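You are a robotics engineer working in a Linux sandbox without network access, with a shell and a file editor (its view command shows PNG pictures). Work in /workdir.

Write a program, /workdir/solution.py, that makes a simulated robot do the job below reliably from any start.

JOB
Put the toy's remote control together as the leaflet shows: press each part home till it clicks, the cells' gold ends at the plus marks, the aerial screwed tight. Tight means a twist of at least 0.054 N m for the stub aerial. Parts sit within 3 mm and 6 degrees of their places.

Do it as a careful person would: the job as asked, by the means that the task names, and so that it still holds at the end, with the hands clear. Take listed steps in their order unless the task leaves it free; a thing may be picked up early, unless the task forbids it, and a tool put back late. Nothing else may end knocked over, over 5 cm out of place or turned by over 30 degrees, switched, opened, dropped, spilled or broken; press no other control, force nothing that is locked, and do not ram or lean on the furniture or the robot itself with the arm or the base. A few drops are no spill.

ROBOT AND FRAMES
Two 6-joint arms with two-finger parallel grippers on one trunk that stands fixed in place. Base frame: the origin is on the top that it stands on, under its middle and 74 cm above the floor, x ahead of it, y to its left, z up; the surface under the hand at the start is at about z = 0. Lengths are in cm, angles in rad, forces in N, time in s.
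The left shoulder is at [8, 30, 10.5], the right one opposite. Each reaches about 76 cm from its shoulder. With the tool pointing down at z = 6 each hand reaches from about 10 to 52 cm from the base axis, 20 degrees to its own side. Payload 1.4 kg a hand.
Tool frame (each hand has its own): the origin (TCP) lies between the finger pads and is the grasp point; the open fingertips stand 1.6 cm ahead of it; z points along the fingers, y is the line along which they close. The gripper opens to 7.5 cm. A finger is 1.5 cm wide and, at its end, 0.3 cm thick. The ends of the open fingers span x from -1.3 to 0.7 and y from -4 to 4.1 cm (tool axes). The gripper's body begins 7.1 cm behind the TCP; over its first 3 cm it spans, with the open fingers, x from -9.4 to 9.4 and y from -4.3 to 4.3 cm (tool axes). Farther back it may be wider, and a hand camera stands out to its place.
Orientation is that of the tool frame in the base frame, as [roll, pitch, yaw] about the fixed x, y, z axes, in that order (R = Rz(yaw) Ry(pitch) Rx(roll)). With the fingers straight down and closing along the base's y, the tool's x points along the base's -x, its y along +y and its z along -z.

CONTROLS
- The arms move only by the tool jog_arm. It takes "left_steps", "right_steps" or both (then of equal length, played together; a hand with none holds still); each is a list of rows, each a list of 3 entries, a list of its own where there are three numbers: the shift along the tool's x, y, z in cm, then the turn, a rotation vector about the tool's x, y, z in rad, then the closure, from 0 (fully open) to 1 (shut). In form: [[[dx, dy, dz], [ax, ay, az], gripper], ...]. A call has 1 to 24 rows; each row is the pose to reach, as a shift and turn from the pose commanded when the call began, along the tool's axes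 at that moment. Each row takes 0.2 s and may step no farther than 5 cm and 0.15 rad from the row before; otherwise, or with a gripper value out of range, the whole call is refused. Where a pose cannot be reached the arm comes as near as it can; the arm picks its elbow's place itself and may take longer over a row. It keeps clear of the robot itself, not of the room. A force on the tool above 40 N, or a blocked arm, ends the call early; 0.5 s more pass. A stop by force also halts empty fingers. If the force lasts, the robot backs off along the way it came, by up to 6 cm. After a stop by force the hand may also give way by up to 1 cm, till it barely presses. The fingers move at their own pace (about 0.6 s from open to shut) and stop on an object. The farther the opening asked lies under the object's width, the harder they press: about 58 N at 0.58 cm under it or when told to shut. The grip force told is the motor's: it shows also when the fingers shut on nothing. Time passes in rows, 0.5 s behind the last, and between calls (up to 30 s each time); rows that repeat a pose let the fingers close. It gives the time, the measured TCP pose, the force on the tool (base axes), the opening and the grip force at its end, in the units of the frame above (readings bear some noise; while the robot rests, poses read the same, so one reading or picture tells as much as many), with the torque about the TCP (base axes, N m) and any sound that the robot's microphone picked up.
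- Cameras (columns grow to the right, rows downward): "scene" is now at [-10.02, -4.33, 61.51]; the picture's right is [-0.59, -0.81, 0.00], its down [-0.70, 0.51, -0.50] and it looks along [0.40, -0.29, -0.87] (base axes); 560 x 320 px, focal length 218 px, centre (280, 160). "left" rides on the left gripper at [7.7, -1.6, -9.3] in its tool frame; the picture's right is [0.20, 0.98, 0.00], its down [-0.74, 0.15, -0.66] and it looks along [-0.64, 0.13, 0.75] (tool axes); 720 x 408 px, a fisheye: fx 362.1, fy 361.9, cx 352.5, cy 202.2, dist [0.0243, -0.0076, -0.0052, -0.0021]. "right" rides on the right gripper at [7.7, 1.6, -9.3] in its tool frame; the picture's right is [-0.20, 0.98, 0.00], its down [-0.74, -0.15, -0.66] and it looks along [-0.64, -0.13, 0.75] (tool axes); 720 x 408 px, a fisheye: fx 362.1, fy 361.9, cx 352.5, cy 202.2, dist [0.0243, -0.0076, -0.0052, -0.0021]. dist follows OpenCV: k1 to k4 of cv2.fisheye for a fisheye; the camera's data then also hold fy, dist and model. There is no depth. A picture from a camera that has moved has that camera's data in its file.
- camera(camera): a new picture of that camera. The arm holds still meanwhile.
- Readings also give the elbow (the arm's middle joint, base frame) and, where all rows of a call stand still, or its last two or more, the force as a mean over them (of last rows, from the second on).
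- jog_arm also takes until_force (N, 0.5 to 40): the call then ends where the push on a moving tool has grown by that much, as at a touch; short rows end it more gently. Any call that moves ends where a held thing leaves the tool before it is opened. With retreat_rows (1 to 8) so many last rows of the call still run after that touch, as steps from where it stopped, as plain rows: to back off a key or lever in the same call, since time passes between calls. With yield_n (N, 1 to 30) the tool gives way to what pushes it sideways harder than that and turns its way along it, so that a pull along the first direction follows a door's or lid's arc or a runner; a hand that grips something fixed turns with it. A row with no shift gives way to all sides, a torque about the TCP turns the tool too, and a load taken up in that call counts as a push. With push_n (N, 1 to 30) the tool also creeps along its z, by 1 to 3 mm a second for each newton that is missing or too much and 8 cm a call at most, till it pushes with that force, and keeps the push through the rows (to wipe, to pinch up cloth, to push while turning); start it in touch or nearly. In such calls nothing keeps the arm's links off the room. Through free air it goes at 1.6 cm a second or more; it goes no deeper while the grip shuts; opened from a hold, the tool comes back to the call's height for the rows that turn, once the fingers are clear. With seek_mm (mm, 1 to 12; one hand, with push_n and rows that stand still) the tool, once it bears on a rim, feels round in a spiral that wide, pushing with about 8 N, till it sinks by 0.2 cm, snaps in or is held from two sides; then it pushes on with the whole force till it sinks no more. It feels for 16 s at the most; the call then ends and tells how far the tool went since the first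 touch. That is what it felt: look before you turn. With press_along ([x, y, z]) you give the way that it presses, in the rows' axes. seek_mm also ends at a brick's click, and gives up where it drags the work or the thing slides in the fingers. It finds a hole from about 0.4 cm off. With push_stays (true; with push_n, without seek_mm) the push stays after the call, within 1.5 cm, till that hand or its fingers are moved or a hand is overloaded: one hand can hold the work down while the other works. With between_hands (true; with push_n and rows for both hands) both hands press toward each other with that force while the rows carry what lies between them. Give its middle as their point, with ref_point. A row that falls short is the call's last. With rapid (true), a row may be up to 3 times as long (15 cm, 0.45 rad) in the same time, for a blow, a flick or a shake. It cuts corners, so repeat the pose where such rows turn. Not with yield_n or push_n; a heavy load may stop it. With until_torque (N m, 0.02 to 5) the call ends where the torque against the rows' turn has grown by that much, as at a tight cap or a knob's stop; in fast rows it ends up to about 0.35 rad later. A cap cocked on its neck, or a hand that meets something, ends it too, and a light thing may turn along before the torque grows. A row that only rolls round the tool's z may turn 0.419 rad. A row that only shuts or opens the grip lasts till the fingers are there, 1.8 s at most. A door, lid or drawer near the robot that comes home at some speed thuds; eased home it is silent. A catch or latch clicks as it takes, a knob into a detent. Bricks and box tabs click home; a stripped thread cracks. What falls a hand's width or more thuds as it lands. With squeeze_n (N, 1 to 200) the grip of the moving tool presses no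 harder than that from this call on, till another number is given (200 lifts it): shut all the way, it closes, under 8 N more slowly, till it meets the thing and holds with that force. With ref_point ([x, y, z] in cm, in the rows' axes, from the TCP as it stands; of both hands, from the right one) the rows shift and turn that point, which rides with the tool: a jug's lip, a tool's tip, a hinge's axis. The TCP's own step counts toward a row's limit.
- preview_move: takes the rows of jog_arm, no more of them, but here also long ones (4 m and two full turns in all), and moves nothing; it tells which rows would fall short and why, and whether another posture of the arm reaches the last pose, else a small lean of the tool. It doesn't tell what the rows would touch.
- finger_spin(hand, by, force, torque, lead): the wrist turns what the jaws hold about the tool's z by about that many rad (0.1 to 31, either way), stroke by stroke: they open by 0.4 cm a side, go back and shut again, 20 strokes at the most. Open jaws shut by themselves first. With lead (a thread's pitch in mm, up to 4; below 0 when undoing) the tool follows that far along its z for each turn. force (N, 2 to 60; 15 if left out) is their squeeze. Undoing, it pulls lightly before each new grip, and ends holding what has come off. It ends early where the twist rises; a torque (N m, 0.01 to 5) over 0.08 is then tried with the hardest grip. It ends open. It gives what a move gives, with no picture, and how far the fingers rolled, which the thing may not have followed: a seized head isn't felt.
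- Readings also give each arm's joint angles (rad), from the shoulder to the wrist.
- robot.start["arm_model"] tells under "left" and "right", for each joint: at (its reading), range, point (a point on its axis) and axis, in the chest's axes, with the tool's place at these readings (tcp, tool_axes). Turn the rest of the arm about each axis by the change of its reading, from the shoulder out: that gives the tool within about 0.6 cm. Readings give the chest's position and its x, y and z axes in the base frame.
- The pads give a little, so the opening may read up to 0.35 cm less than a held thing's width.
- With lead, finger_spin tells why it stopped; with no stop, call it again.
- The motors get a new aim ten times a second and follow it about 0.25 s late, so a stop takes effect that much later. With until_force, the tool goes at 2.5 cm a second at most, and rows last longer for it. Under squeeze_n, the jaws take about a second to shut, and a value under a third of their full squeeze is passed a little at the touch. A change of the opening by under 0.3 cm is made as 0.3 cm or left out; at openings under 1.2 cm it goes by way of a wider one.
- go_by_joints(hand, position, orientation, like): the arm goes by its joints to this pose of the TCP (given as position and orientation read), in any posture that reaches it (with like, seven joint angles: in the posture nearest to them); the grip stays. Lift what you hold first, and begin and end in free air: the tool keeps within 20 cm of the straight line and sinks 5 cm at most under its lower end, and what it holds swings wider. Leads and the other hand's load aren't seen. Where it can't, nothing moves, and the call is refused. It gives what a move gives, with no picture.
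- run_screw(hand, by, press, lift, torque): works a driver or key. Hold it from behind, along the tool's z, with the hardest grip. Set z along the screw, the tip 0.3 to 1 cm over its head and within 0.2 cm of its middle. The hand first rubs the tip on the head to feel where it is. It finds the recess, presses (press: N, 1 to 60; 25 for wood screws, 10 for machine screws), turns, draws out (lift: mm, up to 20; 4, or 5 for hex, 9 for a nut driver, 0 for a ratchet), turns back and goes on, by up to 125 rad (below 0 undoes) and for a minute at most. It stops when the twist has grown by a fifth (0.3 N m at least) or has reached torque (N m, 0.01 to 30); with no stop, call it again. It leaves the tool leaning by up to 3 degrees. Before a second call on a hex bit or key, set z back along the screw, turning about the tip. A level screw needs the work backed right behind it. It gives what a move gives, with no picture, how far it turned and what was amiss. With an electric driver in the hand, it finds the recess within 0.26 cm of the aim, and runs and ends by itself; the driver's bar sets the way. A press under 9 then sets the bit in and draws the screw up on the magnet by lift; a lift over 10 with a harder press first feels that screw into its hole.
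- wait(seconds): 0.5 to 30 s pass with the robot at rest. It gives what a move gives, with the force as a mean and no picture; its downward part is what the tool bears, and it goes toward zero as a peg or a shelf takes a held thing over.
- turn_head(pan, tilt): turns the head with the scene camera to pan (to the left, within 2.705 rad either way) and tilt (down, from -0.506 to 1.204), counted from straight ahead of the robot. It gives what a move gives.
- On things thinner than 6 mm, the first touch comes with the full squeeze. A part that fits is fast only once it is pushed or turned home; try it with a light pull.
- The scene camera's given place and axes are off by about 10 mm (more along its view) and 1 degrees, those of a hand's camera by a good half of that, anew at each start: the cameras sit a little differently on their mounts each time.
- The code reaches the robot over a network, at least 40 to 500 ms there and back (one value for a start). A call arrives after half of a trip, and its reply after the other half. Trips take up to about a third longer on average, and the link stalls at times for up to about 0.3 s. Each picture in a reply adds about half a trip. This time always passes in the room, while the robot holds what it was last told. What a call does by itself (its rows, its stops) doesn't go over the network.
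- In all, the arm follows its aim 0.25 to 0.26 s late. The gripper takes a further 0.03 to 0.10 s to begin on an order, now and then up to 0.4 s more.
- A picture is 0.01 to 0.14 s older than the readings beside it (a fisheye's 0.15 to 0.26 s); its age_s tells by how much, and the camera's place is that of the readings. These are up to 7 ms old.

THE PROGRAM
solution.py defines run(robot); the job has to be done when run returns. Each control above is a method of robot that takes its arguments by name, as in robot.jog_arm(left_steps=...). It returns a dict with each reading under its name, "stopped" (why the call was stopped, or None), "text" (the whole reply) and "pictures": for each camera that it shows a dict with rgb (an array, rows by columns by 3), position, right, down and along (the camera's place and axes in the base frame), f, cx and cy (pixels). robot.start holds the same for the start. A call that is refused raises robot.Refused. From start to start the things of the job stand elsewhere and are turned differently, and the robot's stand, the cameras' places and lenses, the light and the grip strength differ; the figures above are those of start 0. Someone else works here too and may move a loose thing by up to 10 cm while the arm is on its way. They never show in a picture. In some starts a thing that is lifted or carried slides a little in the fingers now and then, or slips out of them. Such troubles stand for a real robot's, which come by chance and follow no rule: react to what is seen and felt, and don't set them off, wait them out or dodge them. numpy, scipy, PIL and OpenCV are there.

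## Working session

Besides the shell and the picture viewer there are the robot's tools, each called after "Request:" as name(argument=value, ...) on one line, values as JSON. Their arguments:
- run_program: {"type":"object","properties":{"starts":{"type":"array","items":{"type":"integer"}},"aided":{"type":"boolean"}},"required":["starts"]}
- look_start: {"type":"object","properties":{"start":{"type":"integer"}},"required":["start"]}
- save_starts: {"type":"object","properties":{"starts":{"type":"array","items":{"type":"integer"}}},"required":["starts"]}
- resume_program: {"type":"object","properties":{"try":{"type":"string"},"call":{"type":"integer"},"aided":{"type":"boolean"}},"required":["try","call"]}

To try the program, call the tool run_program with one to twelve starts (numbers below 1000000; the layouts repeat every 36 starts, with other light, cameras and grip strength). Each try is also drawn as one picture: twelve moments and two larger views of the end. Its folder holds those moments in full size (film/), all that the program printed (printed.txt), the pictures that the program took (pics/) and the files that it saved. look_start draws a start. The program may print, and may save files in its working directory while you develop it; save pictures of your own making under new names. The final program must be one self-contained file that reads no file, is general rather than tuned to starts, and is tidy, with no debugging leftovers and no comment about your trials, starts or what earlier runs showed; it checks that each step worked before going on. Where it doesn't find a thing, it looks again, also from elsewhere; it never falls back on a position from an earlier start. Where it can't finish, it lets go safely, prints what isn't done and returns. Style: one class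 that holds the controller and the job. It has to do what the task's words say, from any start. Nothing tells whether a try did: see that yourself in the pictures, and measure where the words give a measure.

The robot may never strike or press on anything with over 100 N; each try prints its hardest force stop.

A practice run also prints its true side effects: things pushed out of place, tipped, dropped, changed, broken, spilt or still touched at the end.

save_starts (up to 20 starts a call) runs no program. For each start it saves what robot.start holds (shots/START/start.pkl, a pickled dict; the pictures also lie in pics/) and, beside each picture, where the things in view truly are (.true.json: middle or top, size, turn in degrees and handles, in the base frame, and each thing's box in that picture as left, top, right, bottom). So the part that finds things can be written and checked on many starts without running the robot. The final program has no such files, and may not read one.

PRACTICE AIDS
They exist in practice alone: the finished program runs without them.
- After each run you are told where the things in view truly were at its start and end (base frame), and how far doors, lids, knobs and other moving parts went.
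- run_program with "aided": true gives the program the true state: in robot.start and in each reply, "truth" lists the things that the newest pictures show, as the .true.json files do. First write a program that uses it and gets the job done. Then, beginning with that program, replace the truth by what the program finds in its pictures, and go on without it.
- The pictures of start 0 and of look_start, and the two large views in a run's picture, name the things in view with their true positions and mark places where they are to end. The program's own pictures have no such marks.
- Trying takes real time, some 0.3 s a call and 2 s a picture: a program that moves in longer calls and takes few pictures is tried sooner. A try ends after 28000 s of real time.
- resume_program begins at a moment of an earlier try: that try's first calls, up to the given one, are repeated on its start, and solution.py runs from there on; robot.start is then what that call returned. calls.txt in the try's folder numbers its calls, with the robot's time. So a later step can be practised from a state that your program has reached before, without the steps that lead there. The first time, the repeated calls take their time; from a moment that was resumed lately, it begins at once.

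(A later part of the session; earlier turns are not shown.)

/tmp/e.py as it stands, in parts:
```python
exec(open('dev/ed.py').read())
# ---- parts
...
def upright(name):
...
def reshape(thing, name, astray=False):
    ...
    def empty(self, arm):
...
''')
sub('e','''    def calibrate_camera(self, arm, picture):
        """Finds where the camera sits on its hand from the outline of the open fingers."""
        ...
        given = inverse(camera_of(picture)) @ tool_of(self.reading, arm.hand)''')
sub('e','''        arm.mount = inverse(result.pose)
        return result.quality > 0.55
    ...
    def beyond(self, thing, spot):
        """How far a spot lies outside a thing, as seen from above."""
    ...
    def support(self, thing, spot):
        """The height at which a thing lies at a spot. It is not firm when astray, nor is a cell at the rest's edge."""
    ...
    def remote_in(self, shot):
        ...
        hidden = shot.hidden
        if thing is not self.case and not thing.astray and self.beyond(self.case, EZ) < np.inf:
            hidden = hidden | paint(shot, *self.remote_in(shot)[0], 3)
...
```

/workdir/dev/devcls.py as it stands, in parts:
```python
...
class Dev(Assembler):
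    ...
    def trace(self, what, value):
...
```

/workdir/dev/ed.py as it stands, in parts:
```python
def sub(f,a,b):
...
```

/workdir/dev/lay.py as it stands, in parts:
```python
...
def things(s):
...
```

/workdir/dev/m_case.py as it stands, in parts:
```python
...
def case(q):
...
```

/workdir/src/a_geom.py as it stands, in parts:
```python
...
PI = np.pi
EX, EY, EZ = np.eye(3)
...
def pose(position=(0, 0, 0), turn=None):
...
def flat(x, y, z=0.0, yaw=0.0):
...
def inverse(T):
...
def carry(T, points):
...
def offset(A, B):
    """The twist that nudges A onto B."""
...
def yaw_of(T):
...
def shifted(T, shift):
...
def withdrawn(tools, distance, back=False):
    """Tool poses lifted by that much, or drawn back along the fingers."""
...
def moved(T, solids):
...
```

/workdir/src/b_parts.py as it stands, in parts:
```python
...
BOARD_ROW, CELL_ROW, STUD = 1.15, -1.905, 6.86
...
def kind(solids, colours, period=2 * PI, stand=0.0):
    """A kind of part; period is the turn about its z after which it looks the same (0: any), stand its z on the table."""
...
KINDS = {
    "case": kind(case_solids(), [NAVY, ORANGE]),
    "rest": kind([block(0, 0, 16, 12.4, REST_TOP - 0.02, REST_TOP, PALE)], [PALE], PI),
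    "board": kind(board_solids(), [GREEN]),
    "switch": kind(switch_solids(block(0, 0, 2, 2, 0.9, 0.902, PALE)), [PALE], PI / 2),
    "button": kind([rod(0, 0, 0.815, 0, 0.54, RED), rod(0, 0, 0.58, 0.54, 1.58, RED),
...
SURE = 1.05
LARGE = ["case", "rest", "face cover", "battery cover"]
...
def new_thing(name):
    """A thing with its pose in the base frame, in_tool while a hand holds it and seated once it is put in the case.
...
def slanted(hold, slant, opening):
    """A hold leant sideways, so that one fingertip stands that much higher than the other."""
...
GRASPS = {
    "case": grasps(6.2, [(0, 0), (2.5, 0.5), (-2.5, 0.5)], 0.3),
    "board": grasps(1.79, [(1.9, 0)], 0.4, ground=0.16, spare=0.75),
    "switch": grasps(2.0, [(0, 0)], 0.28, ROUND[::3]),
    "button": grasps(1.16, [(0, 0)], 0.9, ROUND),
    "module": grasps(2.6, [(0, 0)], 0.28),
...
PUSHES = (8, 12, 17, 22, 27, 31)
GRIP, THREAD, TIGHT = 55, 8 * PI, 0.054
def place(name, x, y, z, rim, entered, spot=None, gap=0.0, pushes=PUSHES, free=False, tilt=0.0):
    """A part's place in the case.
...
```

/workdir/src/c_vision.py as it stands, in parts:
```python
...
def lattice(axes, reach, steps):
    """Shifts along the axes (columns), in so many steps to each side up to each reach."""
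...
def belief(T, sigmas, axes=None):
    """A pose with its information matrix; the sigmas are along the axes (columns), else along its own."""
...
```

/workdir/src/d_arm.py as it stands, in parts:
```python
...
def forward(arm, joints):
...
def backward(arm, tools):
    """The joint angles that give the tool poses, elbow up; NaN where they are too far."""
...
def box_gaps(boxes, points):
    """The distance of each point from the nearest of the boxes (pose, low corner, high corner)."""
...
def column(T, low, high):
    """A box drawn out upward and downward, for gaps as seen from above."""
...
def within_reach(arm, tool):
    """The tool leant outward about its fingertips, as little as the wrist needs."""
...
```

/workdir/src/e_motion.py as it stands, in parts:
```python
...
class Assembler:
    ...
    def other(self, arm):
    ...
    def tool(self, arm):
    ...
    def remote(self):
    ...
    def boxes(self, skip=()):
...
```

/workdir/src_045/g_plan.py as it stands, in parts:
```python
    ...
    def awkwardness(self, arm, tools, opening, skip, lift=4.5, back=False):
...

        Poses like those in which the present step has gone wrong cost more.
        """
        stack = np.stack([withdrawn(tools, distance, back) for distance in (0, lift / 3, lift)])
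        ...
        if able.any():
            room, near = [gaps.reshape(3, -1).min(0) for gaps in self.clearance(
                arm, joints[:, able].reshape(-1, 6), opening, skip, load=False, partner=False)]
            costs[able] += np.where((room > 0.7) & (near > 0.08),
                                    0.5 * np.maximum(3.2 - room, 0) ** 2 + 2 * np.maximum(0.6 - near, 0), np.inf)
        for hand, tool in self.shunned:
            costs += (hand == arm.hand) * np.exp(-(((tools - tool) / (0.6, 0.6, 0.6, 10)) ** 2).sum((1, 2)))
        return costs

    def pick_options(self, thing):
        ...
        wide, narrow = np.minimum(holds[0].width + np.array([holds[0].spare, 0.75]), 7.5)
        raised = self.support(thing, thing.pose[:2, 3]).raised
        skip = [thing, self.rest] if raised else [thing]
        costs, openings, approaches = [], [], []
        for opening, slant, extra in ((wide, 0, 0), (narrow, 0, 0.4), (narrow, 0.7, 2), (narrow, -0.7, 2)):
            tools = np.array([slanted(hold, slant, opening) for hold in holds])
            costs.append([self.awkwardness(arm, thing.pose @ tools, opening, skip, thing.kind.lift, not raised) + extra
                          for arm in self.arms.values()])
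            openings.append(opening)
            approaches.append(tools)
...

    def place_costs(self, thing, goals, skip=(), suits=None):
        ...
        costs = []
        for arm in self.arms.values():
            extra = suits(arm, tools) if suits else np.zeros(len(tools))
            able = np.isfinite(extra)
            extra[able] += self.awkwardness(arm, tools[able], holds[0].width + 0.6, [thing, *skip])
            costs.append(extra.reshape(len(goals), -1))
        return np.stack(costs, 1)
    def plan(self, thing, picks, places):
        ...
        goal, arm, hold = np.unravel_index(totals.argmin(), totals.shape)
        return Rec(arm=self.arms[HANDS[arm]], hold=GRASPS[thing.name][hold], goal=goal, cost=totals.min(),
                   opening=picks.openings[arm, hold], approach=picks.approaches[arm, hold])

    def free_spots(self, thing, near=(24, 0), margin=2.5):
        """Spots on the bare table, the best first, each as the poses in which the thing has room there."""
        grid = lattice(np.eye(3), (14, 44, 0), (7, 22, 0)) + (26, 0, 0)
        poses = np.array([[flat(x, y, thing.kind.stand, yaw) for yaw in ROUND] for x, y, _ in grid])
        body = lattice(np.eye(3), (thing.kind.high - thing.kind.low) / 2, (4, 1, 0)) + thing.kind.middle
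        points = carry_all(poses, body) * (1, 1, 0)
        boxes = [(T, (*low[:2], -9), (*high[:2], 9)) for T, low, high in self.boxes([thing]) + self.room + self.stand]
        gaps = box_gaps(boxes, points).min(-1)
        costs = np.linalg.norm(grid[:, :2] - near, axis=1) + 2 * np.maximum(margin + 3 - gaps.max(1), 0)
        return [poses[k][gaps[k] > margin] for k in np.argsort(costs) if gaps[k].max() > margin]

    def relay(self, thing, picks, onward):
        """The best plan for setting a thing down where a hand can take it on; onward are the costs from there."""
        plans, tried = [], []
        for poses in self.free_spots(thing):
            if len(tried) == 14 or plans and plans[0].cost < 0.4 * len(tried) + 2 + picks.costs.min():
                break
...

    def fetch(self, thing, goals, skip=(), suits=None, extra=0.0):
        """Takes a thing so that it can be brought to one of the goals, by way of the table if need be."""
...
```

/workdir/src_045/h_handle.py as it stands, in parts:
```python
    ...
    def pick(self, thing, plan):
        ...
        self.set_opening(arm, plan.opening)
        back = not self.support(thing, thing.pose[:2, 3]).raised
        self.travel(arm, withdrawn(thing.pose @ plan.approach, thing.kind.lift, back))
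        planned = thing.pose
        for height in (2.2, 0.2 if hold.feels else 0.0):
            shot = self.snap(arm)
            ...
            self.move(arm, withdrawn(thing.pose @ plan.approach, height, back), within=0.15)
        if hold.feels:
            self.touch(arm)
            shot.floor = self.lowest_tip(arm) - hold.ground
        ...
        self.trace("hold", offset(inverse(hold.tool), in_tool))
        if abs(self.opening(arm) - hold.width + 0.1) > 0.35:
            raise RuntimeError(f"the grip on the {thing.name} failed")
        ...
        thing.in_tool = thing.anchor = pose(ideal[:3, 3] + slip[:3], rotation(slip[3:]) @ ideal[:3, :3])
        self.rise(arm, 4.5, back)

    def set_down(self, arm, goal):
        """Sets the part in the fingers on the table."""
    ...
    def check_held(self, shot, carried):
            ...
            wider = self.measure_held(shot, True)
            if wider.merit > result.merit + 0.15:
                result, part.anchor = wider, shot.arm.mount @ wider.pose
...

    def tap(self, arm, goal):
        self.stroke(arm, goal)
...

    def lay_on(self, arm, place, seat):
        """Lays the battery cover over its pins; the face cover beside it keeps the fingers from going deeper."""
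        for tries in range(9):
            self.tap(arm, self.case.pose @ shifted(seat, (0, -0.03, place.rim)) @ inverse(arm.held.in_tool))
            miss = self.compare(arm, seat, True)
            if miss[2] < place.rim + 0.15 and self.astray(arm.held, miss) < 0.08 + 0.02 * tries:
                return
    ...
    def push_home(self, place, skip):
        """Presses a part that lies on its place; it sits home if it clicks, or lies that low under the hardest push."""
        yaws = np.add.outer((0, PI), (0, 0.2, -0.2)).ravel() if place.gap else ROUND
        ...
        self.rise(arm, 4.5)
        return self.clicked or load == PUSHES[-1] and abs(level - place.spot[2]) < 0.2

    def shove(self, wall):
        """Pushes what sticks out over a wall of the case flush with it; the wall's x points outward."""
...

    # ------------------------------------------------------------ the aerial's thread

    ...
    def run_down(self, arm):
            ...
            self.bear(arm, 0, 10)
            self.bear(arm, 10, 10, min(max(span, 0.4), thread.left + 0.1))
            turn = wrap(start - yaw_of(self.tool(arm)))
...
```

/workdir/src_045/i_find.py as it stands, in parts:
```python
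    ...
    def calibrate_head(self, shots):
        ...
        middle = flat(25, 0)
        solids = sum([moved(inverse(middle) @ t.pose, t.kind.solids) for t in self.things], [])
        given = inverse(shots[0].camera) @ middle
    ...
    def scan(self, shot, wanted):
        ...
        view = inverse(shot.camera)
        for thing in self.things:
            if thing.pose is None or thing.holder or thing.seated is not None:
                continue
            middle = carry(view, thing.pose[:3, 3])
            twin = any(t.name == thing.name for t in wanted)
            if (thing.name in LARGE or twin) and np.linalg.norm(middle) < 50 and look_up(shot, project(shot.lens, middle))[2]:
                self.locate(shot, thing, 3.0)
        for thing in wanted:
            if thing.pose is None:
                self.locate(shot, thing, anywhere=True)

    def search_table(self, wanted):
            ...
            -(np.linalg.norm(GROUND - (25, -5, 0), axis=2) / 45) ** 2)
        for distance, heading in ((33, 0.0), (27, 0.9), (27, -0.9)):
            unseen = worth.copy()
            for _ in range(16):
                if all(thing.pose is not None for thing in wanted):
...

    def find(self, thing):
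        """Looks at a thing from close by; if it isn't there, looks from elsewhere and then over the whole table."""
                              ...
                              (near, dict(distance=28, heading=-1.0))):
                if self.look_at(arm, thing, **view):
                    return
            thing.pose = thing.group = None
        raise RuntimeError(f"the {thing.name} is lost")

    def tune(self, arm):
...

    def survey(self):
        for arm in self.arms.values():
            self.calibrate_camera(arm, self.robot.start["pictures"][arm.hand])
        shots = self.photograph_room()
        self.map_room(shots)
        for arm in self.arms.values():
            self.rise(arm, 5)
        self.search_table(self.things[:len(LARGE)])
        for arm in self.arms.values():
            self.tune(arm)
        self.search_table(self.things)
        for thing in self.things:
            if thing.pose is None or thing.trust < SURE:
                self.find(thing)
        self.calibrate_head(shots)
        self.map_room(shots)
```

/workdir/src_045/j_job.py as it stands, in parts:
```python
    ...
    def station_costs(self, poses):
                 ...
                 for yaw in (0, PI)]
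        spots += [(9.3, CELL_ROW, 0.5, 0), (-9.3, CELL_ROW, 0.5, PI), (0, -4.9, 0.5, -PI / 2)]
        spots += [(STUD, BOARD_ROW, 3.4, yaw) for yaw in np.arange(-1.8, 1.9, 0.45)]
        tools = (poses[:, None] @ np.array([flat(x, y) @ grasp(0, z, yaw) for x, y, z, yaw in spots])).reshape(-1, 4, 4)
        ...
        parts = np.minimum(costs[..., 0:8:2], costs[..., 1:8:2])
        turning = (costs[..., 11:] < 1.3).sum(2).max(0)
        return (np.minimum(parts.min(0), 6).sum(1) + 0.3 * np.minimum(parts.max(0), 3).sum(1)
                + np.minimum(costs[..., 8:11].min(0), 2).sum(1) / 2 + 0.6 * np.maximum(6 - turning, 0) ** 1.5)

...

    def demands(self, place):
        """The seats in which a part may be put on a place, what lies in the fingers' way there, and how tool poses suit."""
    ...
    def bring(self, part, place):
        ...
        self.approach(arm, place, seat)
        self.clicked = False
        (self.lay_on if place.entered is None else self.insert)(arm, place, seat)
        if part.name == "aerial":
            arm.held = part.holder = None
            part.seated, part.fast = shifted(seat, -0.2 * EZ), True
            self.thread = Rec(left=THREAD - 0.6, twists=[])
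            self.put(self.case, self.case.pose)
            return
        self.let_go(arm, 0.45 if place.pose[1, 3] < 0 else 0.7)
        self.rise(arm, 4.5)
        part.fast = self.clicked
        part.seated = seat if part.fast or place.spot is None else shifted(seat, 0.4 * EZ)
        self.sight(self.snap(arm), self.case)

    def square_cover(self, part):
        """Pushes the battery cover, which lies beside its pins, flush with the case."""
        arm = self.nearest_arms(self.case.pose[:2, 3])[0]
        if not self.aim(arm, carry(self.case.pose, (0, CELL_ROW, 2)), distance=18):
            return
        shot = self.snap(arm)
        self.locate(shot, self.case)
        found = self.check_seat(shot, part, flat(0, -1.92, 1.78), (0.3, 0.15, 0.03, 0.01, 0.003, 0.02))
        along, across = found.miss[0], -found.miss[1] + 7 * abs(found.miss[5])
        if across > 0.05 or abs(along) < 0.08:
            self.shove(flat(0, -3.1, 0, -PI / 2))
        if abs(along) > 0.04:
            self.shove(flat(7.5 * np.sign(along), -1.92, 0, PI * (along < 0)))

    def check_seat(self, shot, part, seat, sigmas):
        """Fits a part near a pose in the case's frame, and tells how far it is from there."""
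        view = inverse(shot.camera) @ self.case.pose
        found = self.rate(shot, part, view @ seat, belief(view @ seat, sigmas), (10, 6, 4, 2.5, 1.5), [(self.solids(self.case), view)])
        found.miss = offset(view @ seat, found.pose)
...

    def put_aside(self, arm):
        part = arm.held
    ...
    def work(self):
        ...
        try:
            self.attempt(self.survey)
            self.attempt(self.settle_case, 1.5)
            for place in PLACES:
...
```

```bash
cd /workdir; rm -r src; cp -r src_045 src; python - <<'E'
s=open('/tmp/e.py').read()
s=s.replace("sub('e','''    def calibrate_camera","sub('f','''    def calibrate_camera").replace("sub('e','''        arm.mount = inverse","sub('f','''        arm.mount = inverse")
s=s.replace("thing is not self.case and not thing.astray and self.beyond(self.case, EZ) < np.inf","thing is not self.case and not thing.astray and self.case.pose is not None")
open('/tmp/e.py','w').write(s)
E
python /tmp/e.py && echo ok; cat > /tmp/e2.py <<'E'
exec(open('dev/ed.py').read())
# ---- planning
sub('g','''        Poses like those in which the present step has gone wrong cost more.
''','''        Poses like those in which the present step has gone wrong cost more. The fingers may brush what lies beside a
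        part that is astray.
''')
sub('g','''            room, near = [gaps.reshape(3, -1).min(0) for gaps in self.clearance(
                arm, joints[:, able].reshape(-1, 6), opening, skip, load=False, partner=False)]
            costs[able] += np.where((room > 0.7) & (near > 0.08),
                                    0.5 * np.maximum(3.2 - room, 0) ** 2 + 2 * np.maximum(0.6 - near, 0), np.inf)
''','''            room, near, fenced = [gaps.reshape(3, -1).min(0) for gaps in self.clearance(
                arm, joints[:, able].reshape(-1, 6), opening, skip, load=False, partner=False)]
            least = -0.6 if any(t.astray for t in skip) else 0.08
            crowding = 0.5 * np.maximum(3.2 - room, 0) ** 2 + 2.5 * np.maximum(2 - fenced, 0)
            crowding += 2 * np.maximum(0.6 - near, 0) + 12 * np.maximum(-near, 0)
            costs[able] += np.where((room > 0.7) & (near > least) & (fenced > -1), crowding, np.inf)
''')
sub('g','''        raised = self.support(thing, thing.pose[:2, 3]).raised
        skip = [thing, self.rest] if raised else [thing]
        costs, openings, approaches = [], [], []
        for opening, slant, extra in ((wide, 0, 0), (narrow, 0, 0.4), (narrow, 0.7, 2), (narrow, -0.7, 2)):
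            tools = np.array([slanted(hold, slant, opening) for hold in holds])
            costs.append([self.awkwardness(arm, thing.pose @ tools, opening, skip, thing.kind.lift, not raised) + extra
                          for arm in self.arms.values()])
''','''        support = self.support(thing, thing.pose[:2, 3])
        skip = [thing, self.rest] if support.raised else [thing]
        styles = [(wide, 0, 0, 0), (narrow, 0, 0, 0.4), (narrow, 0.7, 0, 3), (narrow, -0.7, 0, 3)]
        if thing.astray:
            styles += [(narrow, slant, lift, 0.5 + 3 * lift) for slant in (0, 0.3, -0.3) for lift in (0, 0.2)]
        costs, openings, approaches = [], [], []
        for opening, slant, lift, extra in styles:
            sink = 0.15 * (thing.name == "cell" and not support.firm)
            tools = shifted(np.array([slanted(hold, slant, opening) for hold in holds]), (lift - sink) * EZ)
            costs.append([self.awkwardness(arm, thing.pose @ tools, opening, skip, thing.kind.lift, not support.raised)
                          + extra for arm in self.arms.values()])
''')
sub('g','''goal=goal, cost=totals.min(),
                   opening=picks.openings[arm, hold], approach=picks.approaches[arm, hold])
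''','''goal=goal, cost=totals.min(),
                   pick=(arm, hold), opening=picks.openings[arm, hold], approach=picks.approaches[arm, hold])

    def allowed(self, thing, plan):
        """Close to the robot itself, asks it whether the arm may come to the planned hold."""
        arm, back = plan.arm, not self.support(thing, thing.pose[:2, 3]).raised
        joints = backward(arm, np.array([withdrawn(thing.pose @ plan.approach, distance, back)
                                         for distance in (thing.kind.lift, 2.2, -0.2)]))
        if self.clearance(arm, joints, plan.opening)[2].min() > 4:
            return True
        self.set_opening(arm, plan.opening)
        self.make_room(arm, np.linspace(self.joints(arm), joints[0], 4))
        path = self.way(arm, joints[0])
        if path is None:
            return False
        poses = forward(arm, np.vstack([path[np.linspace(0, len(path) - 1, 16).astype(int)], joints[1:]]) - arm.bias)
        reply = self.call("preview_move", **self.steps(arm, [offset(poses[0], row) for row in poses[1:]]))
        return "every row is in reach" in reply["text"]
''')
sub('g','''        boxes = [(T, (*low[:2], -9), (*high[:2], 9)) for T, low, high in self.boxes([thing]) + self.room + self.stand]
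        gaps = box_gaps(boxes, points).min(-1)''','''        gaps = box_gaps([column(*box) for box in self.boxes([thing]) + self.room + self.stand], points).min(-1)''')
s=open('src/g_plan.py').read(); a=s.index('    def fetch(')
s=s[:a]+'''    def choose(self, thing, places, patience):
        """The plan for the next pick: straight to a goal, or else to a spot on the table."""
        picks = self.pick_options(thing)
        for _ in range(25):
            plan = self.plan(thing, picks, places)
            plan.spot = None
            if plan.cost >= places.min() + patience or not self.support(thing, thing.pose[:2, 3]).firm:
                plan = self.relay(thing, picks, places.min(0))
            self.trace("plan", (thing.name, plan.arm.hand, plan.cost, places.min(), None if plan.spot is None else plan.spot[:2, 3]))
            if self.allowed(thing, plan):
                return plan
            picks.costs[plan.pick] = np.inf
        raise RuntimeError(f"no hand may take the {thing.name}")

    def fetch(self, thing, goals, skip=(), suits=None, extra=0.0):
        """Takes a thing so that it can be brought to one of the goals, by way of the table if need be."""
        name, places = thing.name, self.place_costs(thing, goals, skip, suits) + np.reshape(extra, (-1, 1, 1))
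        if not np.isfinite(places.min()):
            raise RuntimeError(f"no hand reaches the place for the {name}")
        for patience in (2.5, 5, 50, 50):
            plan = self.choose(thing, places, patience)
            self.pick(thing, plan)
            if plan.spot is None:
                return plan
            self.set_down(plan.arm, plan.spot)
            self.find(thing)
            if thing.name != name:
                break
        raise RuntimeError(f"the {name} can't be taken to its place")
'''
open('src/g_plan.py','w').write(s)
# ---- handling
sub('h','''        back = not self.support(thing, thing.pose[:2, 3]).raised
        self.travel(arm, withdrawn(thing.pose @ plan.approach, thing.kind.lift, back))
        planned = thing.pose
        for height in (2.2, 0.2 if hold.feels else 0.0):''','''        support = self.support(thing, thing.pose[:2, 3])
        back, feels = not support.raised, hold.feels and support.firm
        self.travel(arm, withdrawn(thing.pose @ plan.approach, thing.kind.lift, back))
        planned = thing.pose
        for height in (2.2, 0.2 if feels else 0.0):''')
sub('h','        if hold.feels:\n','        if feels:\n')
sub('h','''        if abs(self.opening(arm) - hold.width + 0.1) > 0.35:''','''        if abs(arm.span - hold.width + 0.1) > min(0.35, hold.width / 2):''')
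sub('h','''        self.rise(arm, 4.5, back)

''','''        self.clicked = False
        if thing.astray and self.sticks(arm):
            self.leave_stuck(arm)
            raise RuntimeError(f"the {thing.name} sticks in the case")
        thing.astray = False
        self.rise(arm, 4.5, back)

    def sticks(self, arm):
        """Pulls lightly at the part in the fingers; if the case comes along, lowers both again."""
        start = self.tool(arm)
        spot = carry(inverse(self.case.pose) @ start, arm.held.in_tool[:3, 3])
        if arm.held is self.case or self.beyond(self.case, carry(self.case.pose, spot)) > 0 or spot[2] > 4.5:
            return False
        self.move(arm, shifted(start, 1.3 * EZ), within=0.2)
        shot = self.masked(self.snap(arm), self.case)
        along, behind = inverse(start @ arm.mount) @ self.case.pose, inverse(shot.camera) @ self.case.pose
        fits = [self.rate(shot, self.case, T, belief(T, [0.5] * 3 + [0.08] * 3), (10, 6, 4, 2.5, 1.5)) for T in (along, behind)]
        best = max(fits, key=lambda result: result.quality)
        gone = carry(inverse(best.pose) @ along, spot)[2] - spot[2]
        self.trace("pull", (round(gone, 2), [round(result.quality, 2) for result in fits]))
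        if best.quality < 0.45 or gone > 0.6:
            return False
        self.move(arm, start, within=0.4)
        return True

    def leave_stuck(self, arm):
        part = arm.held
        self.let_go(arm, 0.45)
        part.seated, part.stuck = inverse(self.case.pose) @ part.pose, True
        reshape(part, upright(part.name))

''')
sub('h','''            if wider.merit > result.merit + 0.15:''','''            if wider.merit > result.merit + 0.15 and wider.quality > 0.55:''')
s=open('src/h_handle.py').read(); a=s.index('    def tap('); b=s.index('    def lay_on(')
s=s[:a]+'''    def tap(self, arm, seat, shift):
        """Sets the part in the fingers lightly on the case, that far from its seat, and tells where it has landed."""
        self.stroke(arm, self.case.pose @ seat @ pose(shift) @ inverse(arm.held.in_tool))
        self.touch(arm, 3.5)
        return self.compare(arm, seat, arm.held.name == "battery cover")

    def insert(self, arm, place, seat):
        """Taps the part on its place till it sinks onto its pins, and presses it.

        The picture tells little of a small part's depth; its landings beside the pins do. A part that lands on the
        same spot wherever it is aimed is led there by its pins.
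        """
        part, small = arm.held, arm.held.kind.high[0] < 2
        spots = lattice(np.eye(3), (0.4, 0.4, 0), (16, 16, 0))
        odds = (1 + (spots ** 2).sum(1) / 0.15 ** 2) ** -2.5
        if place.spot is None:
            beside = 0.45 * part.in_tool[1, :3] * (1, 1, 0) + (place.rim - 0.2) * EZ
            self.learn_depth(arm, np.clip(self.tap(arm, seat, beside)[2] - place.rim, -0.3, 0.6))
        level, taps, doubted = place.rim - 0.2, [], not small
        while len(taps) < 12:
            aim = spots[(np.exp(-((spots[:, None] - spots) ** 2).sum(2) / 0.1 ** 2) @ odds).argmax()]
            miss = self.tap(arm, seat, aim + min(level, place.rim) * EZ)
            level = miss[2]
            taps.append((aim[:2], miss[:2]))
            aims, landings = np.linalg.norm(np.ptp(taps[-4:], axis=0), axis=1)
            if len(taps) > 3 and aims > 0.2 and landings < 0.1:
                self.learn_depth(arm, level - place.entered + 0.15)
                level = place.entered - 0.15
            if not self.clicked and (level < place.entered or np.linalg.norm(miss[:2] - aim[:2]) < 0.1):
                self.press(arm, place.pushes[:1 if len(taps) < 4 or np.linalg.norm(miss[:2]) > 0.15 else 3])
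                if not self.clicked and self.height(arm, seat) < place.entered:
                    self.press(arm, place.pushes[1:])
                    if self.sticks(arm) if part.name == "aerial" else doubted or place.spot is None:
                        return
                    doubted = True
                if not self.clicked and part.name != "aerial":
                    level = self.compare(arm, seat)[2]
            if self.clicked:
                return
            for spot, share in ((miss, 0.75), (aim, 0.3)):
                odds *= 1 - share * np.exp(-(((spots[:, :2] - spot[:2]) ** 2).sum(1) / 0.11 ** 2) ** 2)
            if small:
                excess = np.clip(0.7 * (level - place.rim), -0.1 - 0.25 * (level < place.entered), 0.3)
                self.learn_depth(arm, excess)
                level -= excess
        raise RuntimeError(f"the {part.name} does not go onto its pins")

'''+s[b:]
a=s.index('    def shove('); b=s.index('    # ------------------------------------------------------------ the aerial')
s=s[:a]+s[b:]
open('src/h_handle.py','w').write(s)
sub('h','''            self.tap(arm, self.case.pose @ shifted(seat, (0, -0.03, place.rim)) @ inverse(arm.held.in_tool))
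            miss = self.compare(arm, seat, True)
''','''            miss = self.tap(arm, seat, (0, -0.03, place.rim) @ seat[:3, :3])
''')
sub('h','''        """Presses a part that lies on its place; it sits home if it clicks, or lies that low under the hardest push."""''','''        """Presses a part that lies on its place, and tells whether it lay as low as it should under the hardest push."""''')
sub('h','''        return self.clicked or load == PUSHES[-1]''','''        return load == PUSHES[-1]''')
sub('h','min(max(span, 0.4), thread.left + 0.1))','min(max(span, 0.4), 2.4, thread.left + 0.1))')
# ---- finding
sub('i','''                if self.look_at(arm, thing, **view):
                    return
''','''                if self.look_at(arm, thing, **view):
                    thing.tumbled = False
                    return
                self.tumble(thing)
''')
sub('i','''    def find(self, thing):''','''    def tumble(self, thing):
        """Allows that a part lies in another way than it did."""
        if thing.place is not None:
            thing.seated, thing.tumbled, thing.trust = None, True, 0.0

    def find(self, thing):''')
s=open('src/i_find.py').read(); a=s.index('    def survey(')
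s=s[:a]+'''    def survey(self):
        """Maps the room and finds the large things, by which the cameras and the arms are calibrated."""
        shots = self.photograph_room()
        self.map_room(shots)
        for arm in self.arms.values():
            self.rise(arm, 16 - self.tool(arm)[2, 3])
        self.search_table(self.things[:len(LARGE)])
        for arm in self.arms.values():
            if arm.caution:
                self.tune(arm)
        self.calibrate_head(shots)
        self.map_room(shots)

    def take_stock(self):
        """Finds the small parts. One that stays hidden is looked for again when its turn comes."""
        for thing in self.things:
            try:
                if thing.pose is None:
                    self.search_table(self.things)
            except RuntimeError:
                break
        for thing in self.things:
            if thing.pose is None and thing.name == "aerial" or thing.pose is not None and thing.trust < SURE:
                self.find(thing)
'''
open('src/i_find.py','w').write(s)
sub('i','''        solids = sum([moved(inverse(middle) @ t.pose, t.kind.solids) for t in self.things], [])''','''        solids = sum([moved(inverse(middle) @ t.pose, t.kind.solids) for t in self.things if t.pose is not None], [])''')
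sub('i','''        for thing in self.things:
            try:
                if thing.pose is None:
                    self.search_table(self.things)
            except RuntimeError:
                break
        for thing in self.things:
            if thing.pose is None and thing.name == "aerial" or thing.pose is not None and thing.trust < SURE:
                self.find(thing)
''','''        if len(self.shunned) < 2:
            self.search_table(self.things)
        for thing in self.things:
            if (thing.pose is None or thing.trust < SURE) and (len(self.shunned) < 2 or thing.name == "aerial"):
                self.find(thing)
''')
sub('i','''        for distance, heading in ((33, 0.0), (27, 0.9), (27, -0.9)):
            unseen = worth.copy()
''','''        for distance, heading in ((33, 0.0), (27, 0.9), (23, -0.9)):
            unseen = worth * self.random.uniform(0.8, 1.2, worth.shape)
            heading += self.random.uniform(-0.5, 0.5) * min(len(self.shunned), 2)
''')
# ---- the job
sub('j','''        spots += [(9.3, CELL_ROW, 0.5, 0), (-9.3, CELL_ROW, 0.5, PI), (0, -4.9, 0.5, -PI / 2)]
''','')
sub('j','''        turning = (costs[..., 11:] < 1.3).sum(2).max(0)''','''        turning = (costs[..., 8:] < 1.3).sum(2).max(0)''')
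sub('j','''                + np.minimum(costs[..., 8:11].min(0), 2).sum(1) / 2 + 0.6''','''                + 0.6''')
s=open('src/j_job.py').read(); a=s.index('    def demands('); b=s.index('    def put_aside(')
s=s[:a]+'''    def seats(self, place):
        """The poses in which a part may sit on a place; a cell's gold end belongs at the plus mark."""
        if place.name != "cell":
            return [place.pose @ flat(0, 0, 0, yaw) for yaw in np.arange(0, 2 * PI - 0.01, KINDS[place.name].period or PI / 6)]
        plus = self.plus[int(place.pose[0, 3] < 0)]
        if abs(plus) < 0.3:
            raise RuntimeError("the plus mark can't be made out")
        return [place.pose @ flat(0, 0, 0, PI * (plus < 0))]

    def demands(self, place):
        """The goals for a part that is to go on a place, what lies in the fingers' way there, and how tool poses suit."""
        sweeps = {hand: self.sweep(arm) for hand, arm in self.arms.items() if place.name == "aerial"}

        def suits(arm, tools):
            yaws = np.arctan2(*-(inverse(self.case.pose) @ tools)[:, 1::-1, 0].T)
            if sweeps:
                first, last = sweeps[arm.hand]
                return abs(yaws - first) + 3 * (2.4 - first + last)
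            blind = (place.name == "face cover") & ((inverse(self.case.pose) @ tools @ arm.mount)[:, 1, 3] > BOARD_ROW)
            return np.where(place.free | (abs(np.sin(yaws)) < 0.3), 6.0 * blind, np.inf)

        tilt = pose(place.pose[:3, 3], place.tilt * EX) @ pose(-place.pose[:3, 3])
        return Rec(tilt=tilt, goals=self.case.pose @ tilt @ self.seats(place), suits=suits,
                   skip=[t for t in self.remote() if t.name != "aerial"])

    def stand_up(self, part, demands):
        """Tips a part that lies on its side over the edge of its foot till it falls upright."""
        standing = new_thing(upright(part.name))
        onward = self.place_costs(standing, demands.goals, demands.skip, demands.suits).min(0)
        onward += [hold.cost for hold in GRASPS[standing.name]]
        spots = []
        for poses in self.free_spots(part, part.pose[:2, 3])[:1] + self.free_spots(part):
            if len(spots) < 5 and all(np.linalg.norm(poses[0][:2, 3] - other[0][:2, 3]) > 5 for other in spots):
                spots.append(poses)
        poses, ways = np.vstack(spots), len(part.kind.tipped)
        further = (self.place_costs(standing, poses, [part]) + onward).min((1, 2))
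        goals = (poses[:, None] @ part.kind.tipped).reshape(-1, 4, 4)
        plan = self.fetch(part, goals, extra=np.repeat(np.minimum(further, 5), ways))
        self.set_down(plan.arm, goals[plan.goal])
        reshape(part, standing.name)
        part.pose = poses[plan.goal // ways]
        self.find(part)
        if part.name != standing.name:
            raise RuntimeError(f"the {standing.name} has fallen over again")

    def bring(self, part, place):
        """Takes a part to its place and puts it on its pins."""
        self.find(part)
        demands = self.demands(place)
        if part.name != place.name:
            self.stand_up(part, demands)
        plan = self.fetch(part, demands.goals, demands.skip, demands.suits)
        arm, seat = plan.arm, self.seats(place)[plan.goal]
        part.in_tool = part.anchor = part.in_tool @ inverse(demands.tilt @ seat) @ seat
        self.approach(arm, place, seat)
        (self.lay_on if place.entered is None else self.insert)(arm, place, seat)
        if part.name == "aerial":
            arm.held = part.holder = None
            part.seated = seat
            return
        self.let_go(arm, 0.45 if place.pose[1, 3] < 0 else 0.7)
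        part.fast = self.clicked
        part.seated = seat if part.fast or place.spot is None else shifted(seat, 0.4 * EZ)
        self.rise(arm, 4.5)
        self.sight(self.snap(arm), self.case)

    def sits(self, part, seat):
        """Tells whether a picture shows the part in its seat."""
        shot = self.snap(self.busy)
        self.sight(shot, self.case)
        T = inverse(shot.camera) @ self.case.pose @ seat
        found = self.rate(shot, part, T, belief(T, (0.1, 0.1, 0.05, 0.02, 0.02, 0.02)), (10, 6, 4, 2.5, 1.5), self.remote_in(shot))
        self.trace("seat", (part.name, round(found.quality, 2), round(found.score, 2), offset(T, found.pose)))
        return found.merit > 0.9 and np.linalg.norm(offset(T, found.pose)[:2]) < 0.25

    def fasten(self, part, place):
        """Makes a part that lies on its place sit home; if it won't, it is taken for loose again."""
        seat = max(self.seats(place), key=lambda seat: np.sum(seat[:3, :3] * part.seated[:3, :3]))
        skip = [t for t in self.remote() if t is part or t.name not in ("aerial", "knob", "switch")]
        low = place.spot is None or self.clicked or self.push_home(place, skip)
        part.fast = self.clicked or part.stuck or low and self.sits(part, seat)
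        if part.fast:
            part.seated = seat
            return
        part.pushes += 1
        if part.pushes % 2 == 0:
            self.tumble(part)
        raise RuntimeError(f"the {part.name} does not sit home")

    def tighten(self, part, place):
        """Screws down the aerial, which sits on its stud."""
        if self.thread is None:
            self.thread = Rec(left=THREAD - 0.6, twists=[])
            part.seated, part.fast = shifted(place.pose, -0.2 * EZ), True
            self.put(self.case, self.case.pose)
        arm = self.busy
        if arm.closure < 1:
            arm = max(self.arms.values(), key=lambda a: np.subtract(*self.sweep(a)))
            over = [within_reach(arm, shifted(self.on_stud(self.sweep(arm)[0]), height * EZ)) for height in (8.5, 4)]
            self.set_opening(arm, 3.2)
            self.travel(arm, over[0])
            self.sight(self.snap(arm), self.case)
            self.move(arm, over[1])
            self.regrip(arm)
        self.run_down(arm)
        part.seated[2, 3] = 2.63
        twist = self.screw_tight(arm)
        self.set_opening(arm, 2.0)
        self.rise(arm, 2)
        self.set_opening(arm, 3.2)
        self.rise(arm, 7)
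        if twist < 1.2 * TIGHT:
            raise RuntimeError("the aerial is not tight")

    def fit_part(self, place):
        part = next((t for t in self.things if t.place is place), None)
        if part is None:
            spare = [t for t in self.things if t.place is None and upright(t.name) == place.name]
            part = min(spare, key=lambda t: np.inf if t.pose is None else self.beyond(self.case, t.pose[:2, 3]))
            part.place = place
        if part.seated is None:
            if self.shunned:
                self.tumble(part)
            if len(self.shunned) in (4, 8) and part.pose is not None and self.beyond(self.case, part.pose[:2, 3]) > 2:
                self.settle_case(0.5)
            self.bring(part, place)
        if part.name == "aerial":
            self.tighten(part, place)
        elif not part.fast:
            self.fasten(part, place)

    def free_hands(self):
        """Puts down what a hand still holds, and lifts the hands."""
        for arm in self.arms.values():
            part = arm.held
            if part is not None and self.empty(arm):
                self.let_go(arm, 2.5)
                self.put(part, flat(*part.pose[:2, 3], part.kind.stand, yaw_of(part.pose)))
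                part.trust = 0.0
            elif part is not None and self.sticks(arm):
                self.leave_stuck(arm)
            elif part is not None:
                self.rise(arm, 3)
                self.put_aside(arm)
            elif 0.2 < self.opening(arm) and arm.closure == 1:
                self.set_opening(arm, self.opening(arm) + 0.7)
            if self.tool(arm)[2, 3] < 12:
                self.rise(arm, 13 - self.tool(arm)[2, 3])

'''+s[b:]
open('src/j_job.py','w').write(s)
sub('j','''            self.attempt(self.survey)
''','''            for arm in self.arms.values():
                self.attempt(self.calibrate_camera, arm)
            self.attempt(self.survey)
            self.attempt(self.take_stock)
''')
E
python /tmp/e2.py && echo ok2
```

```text
ok
ok2
```

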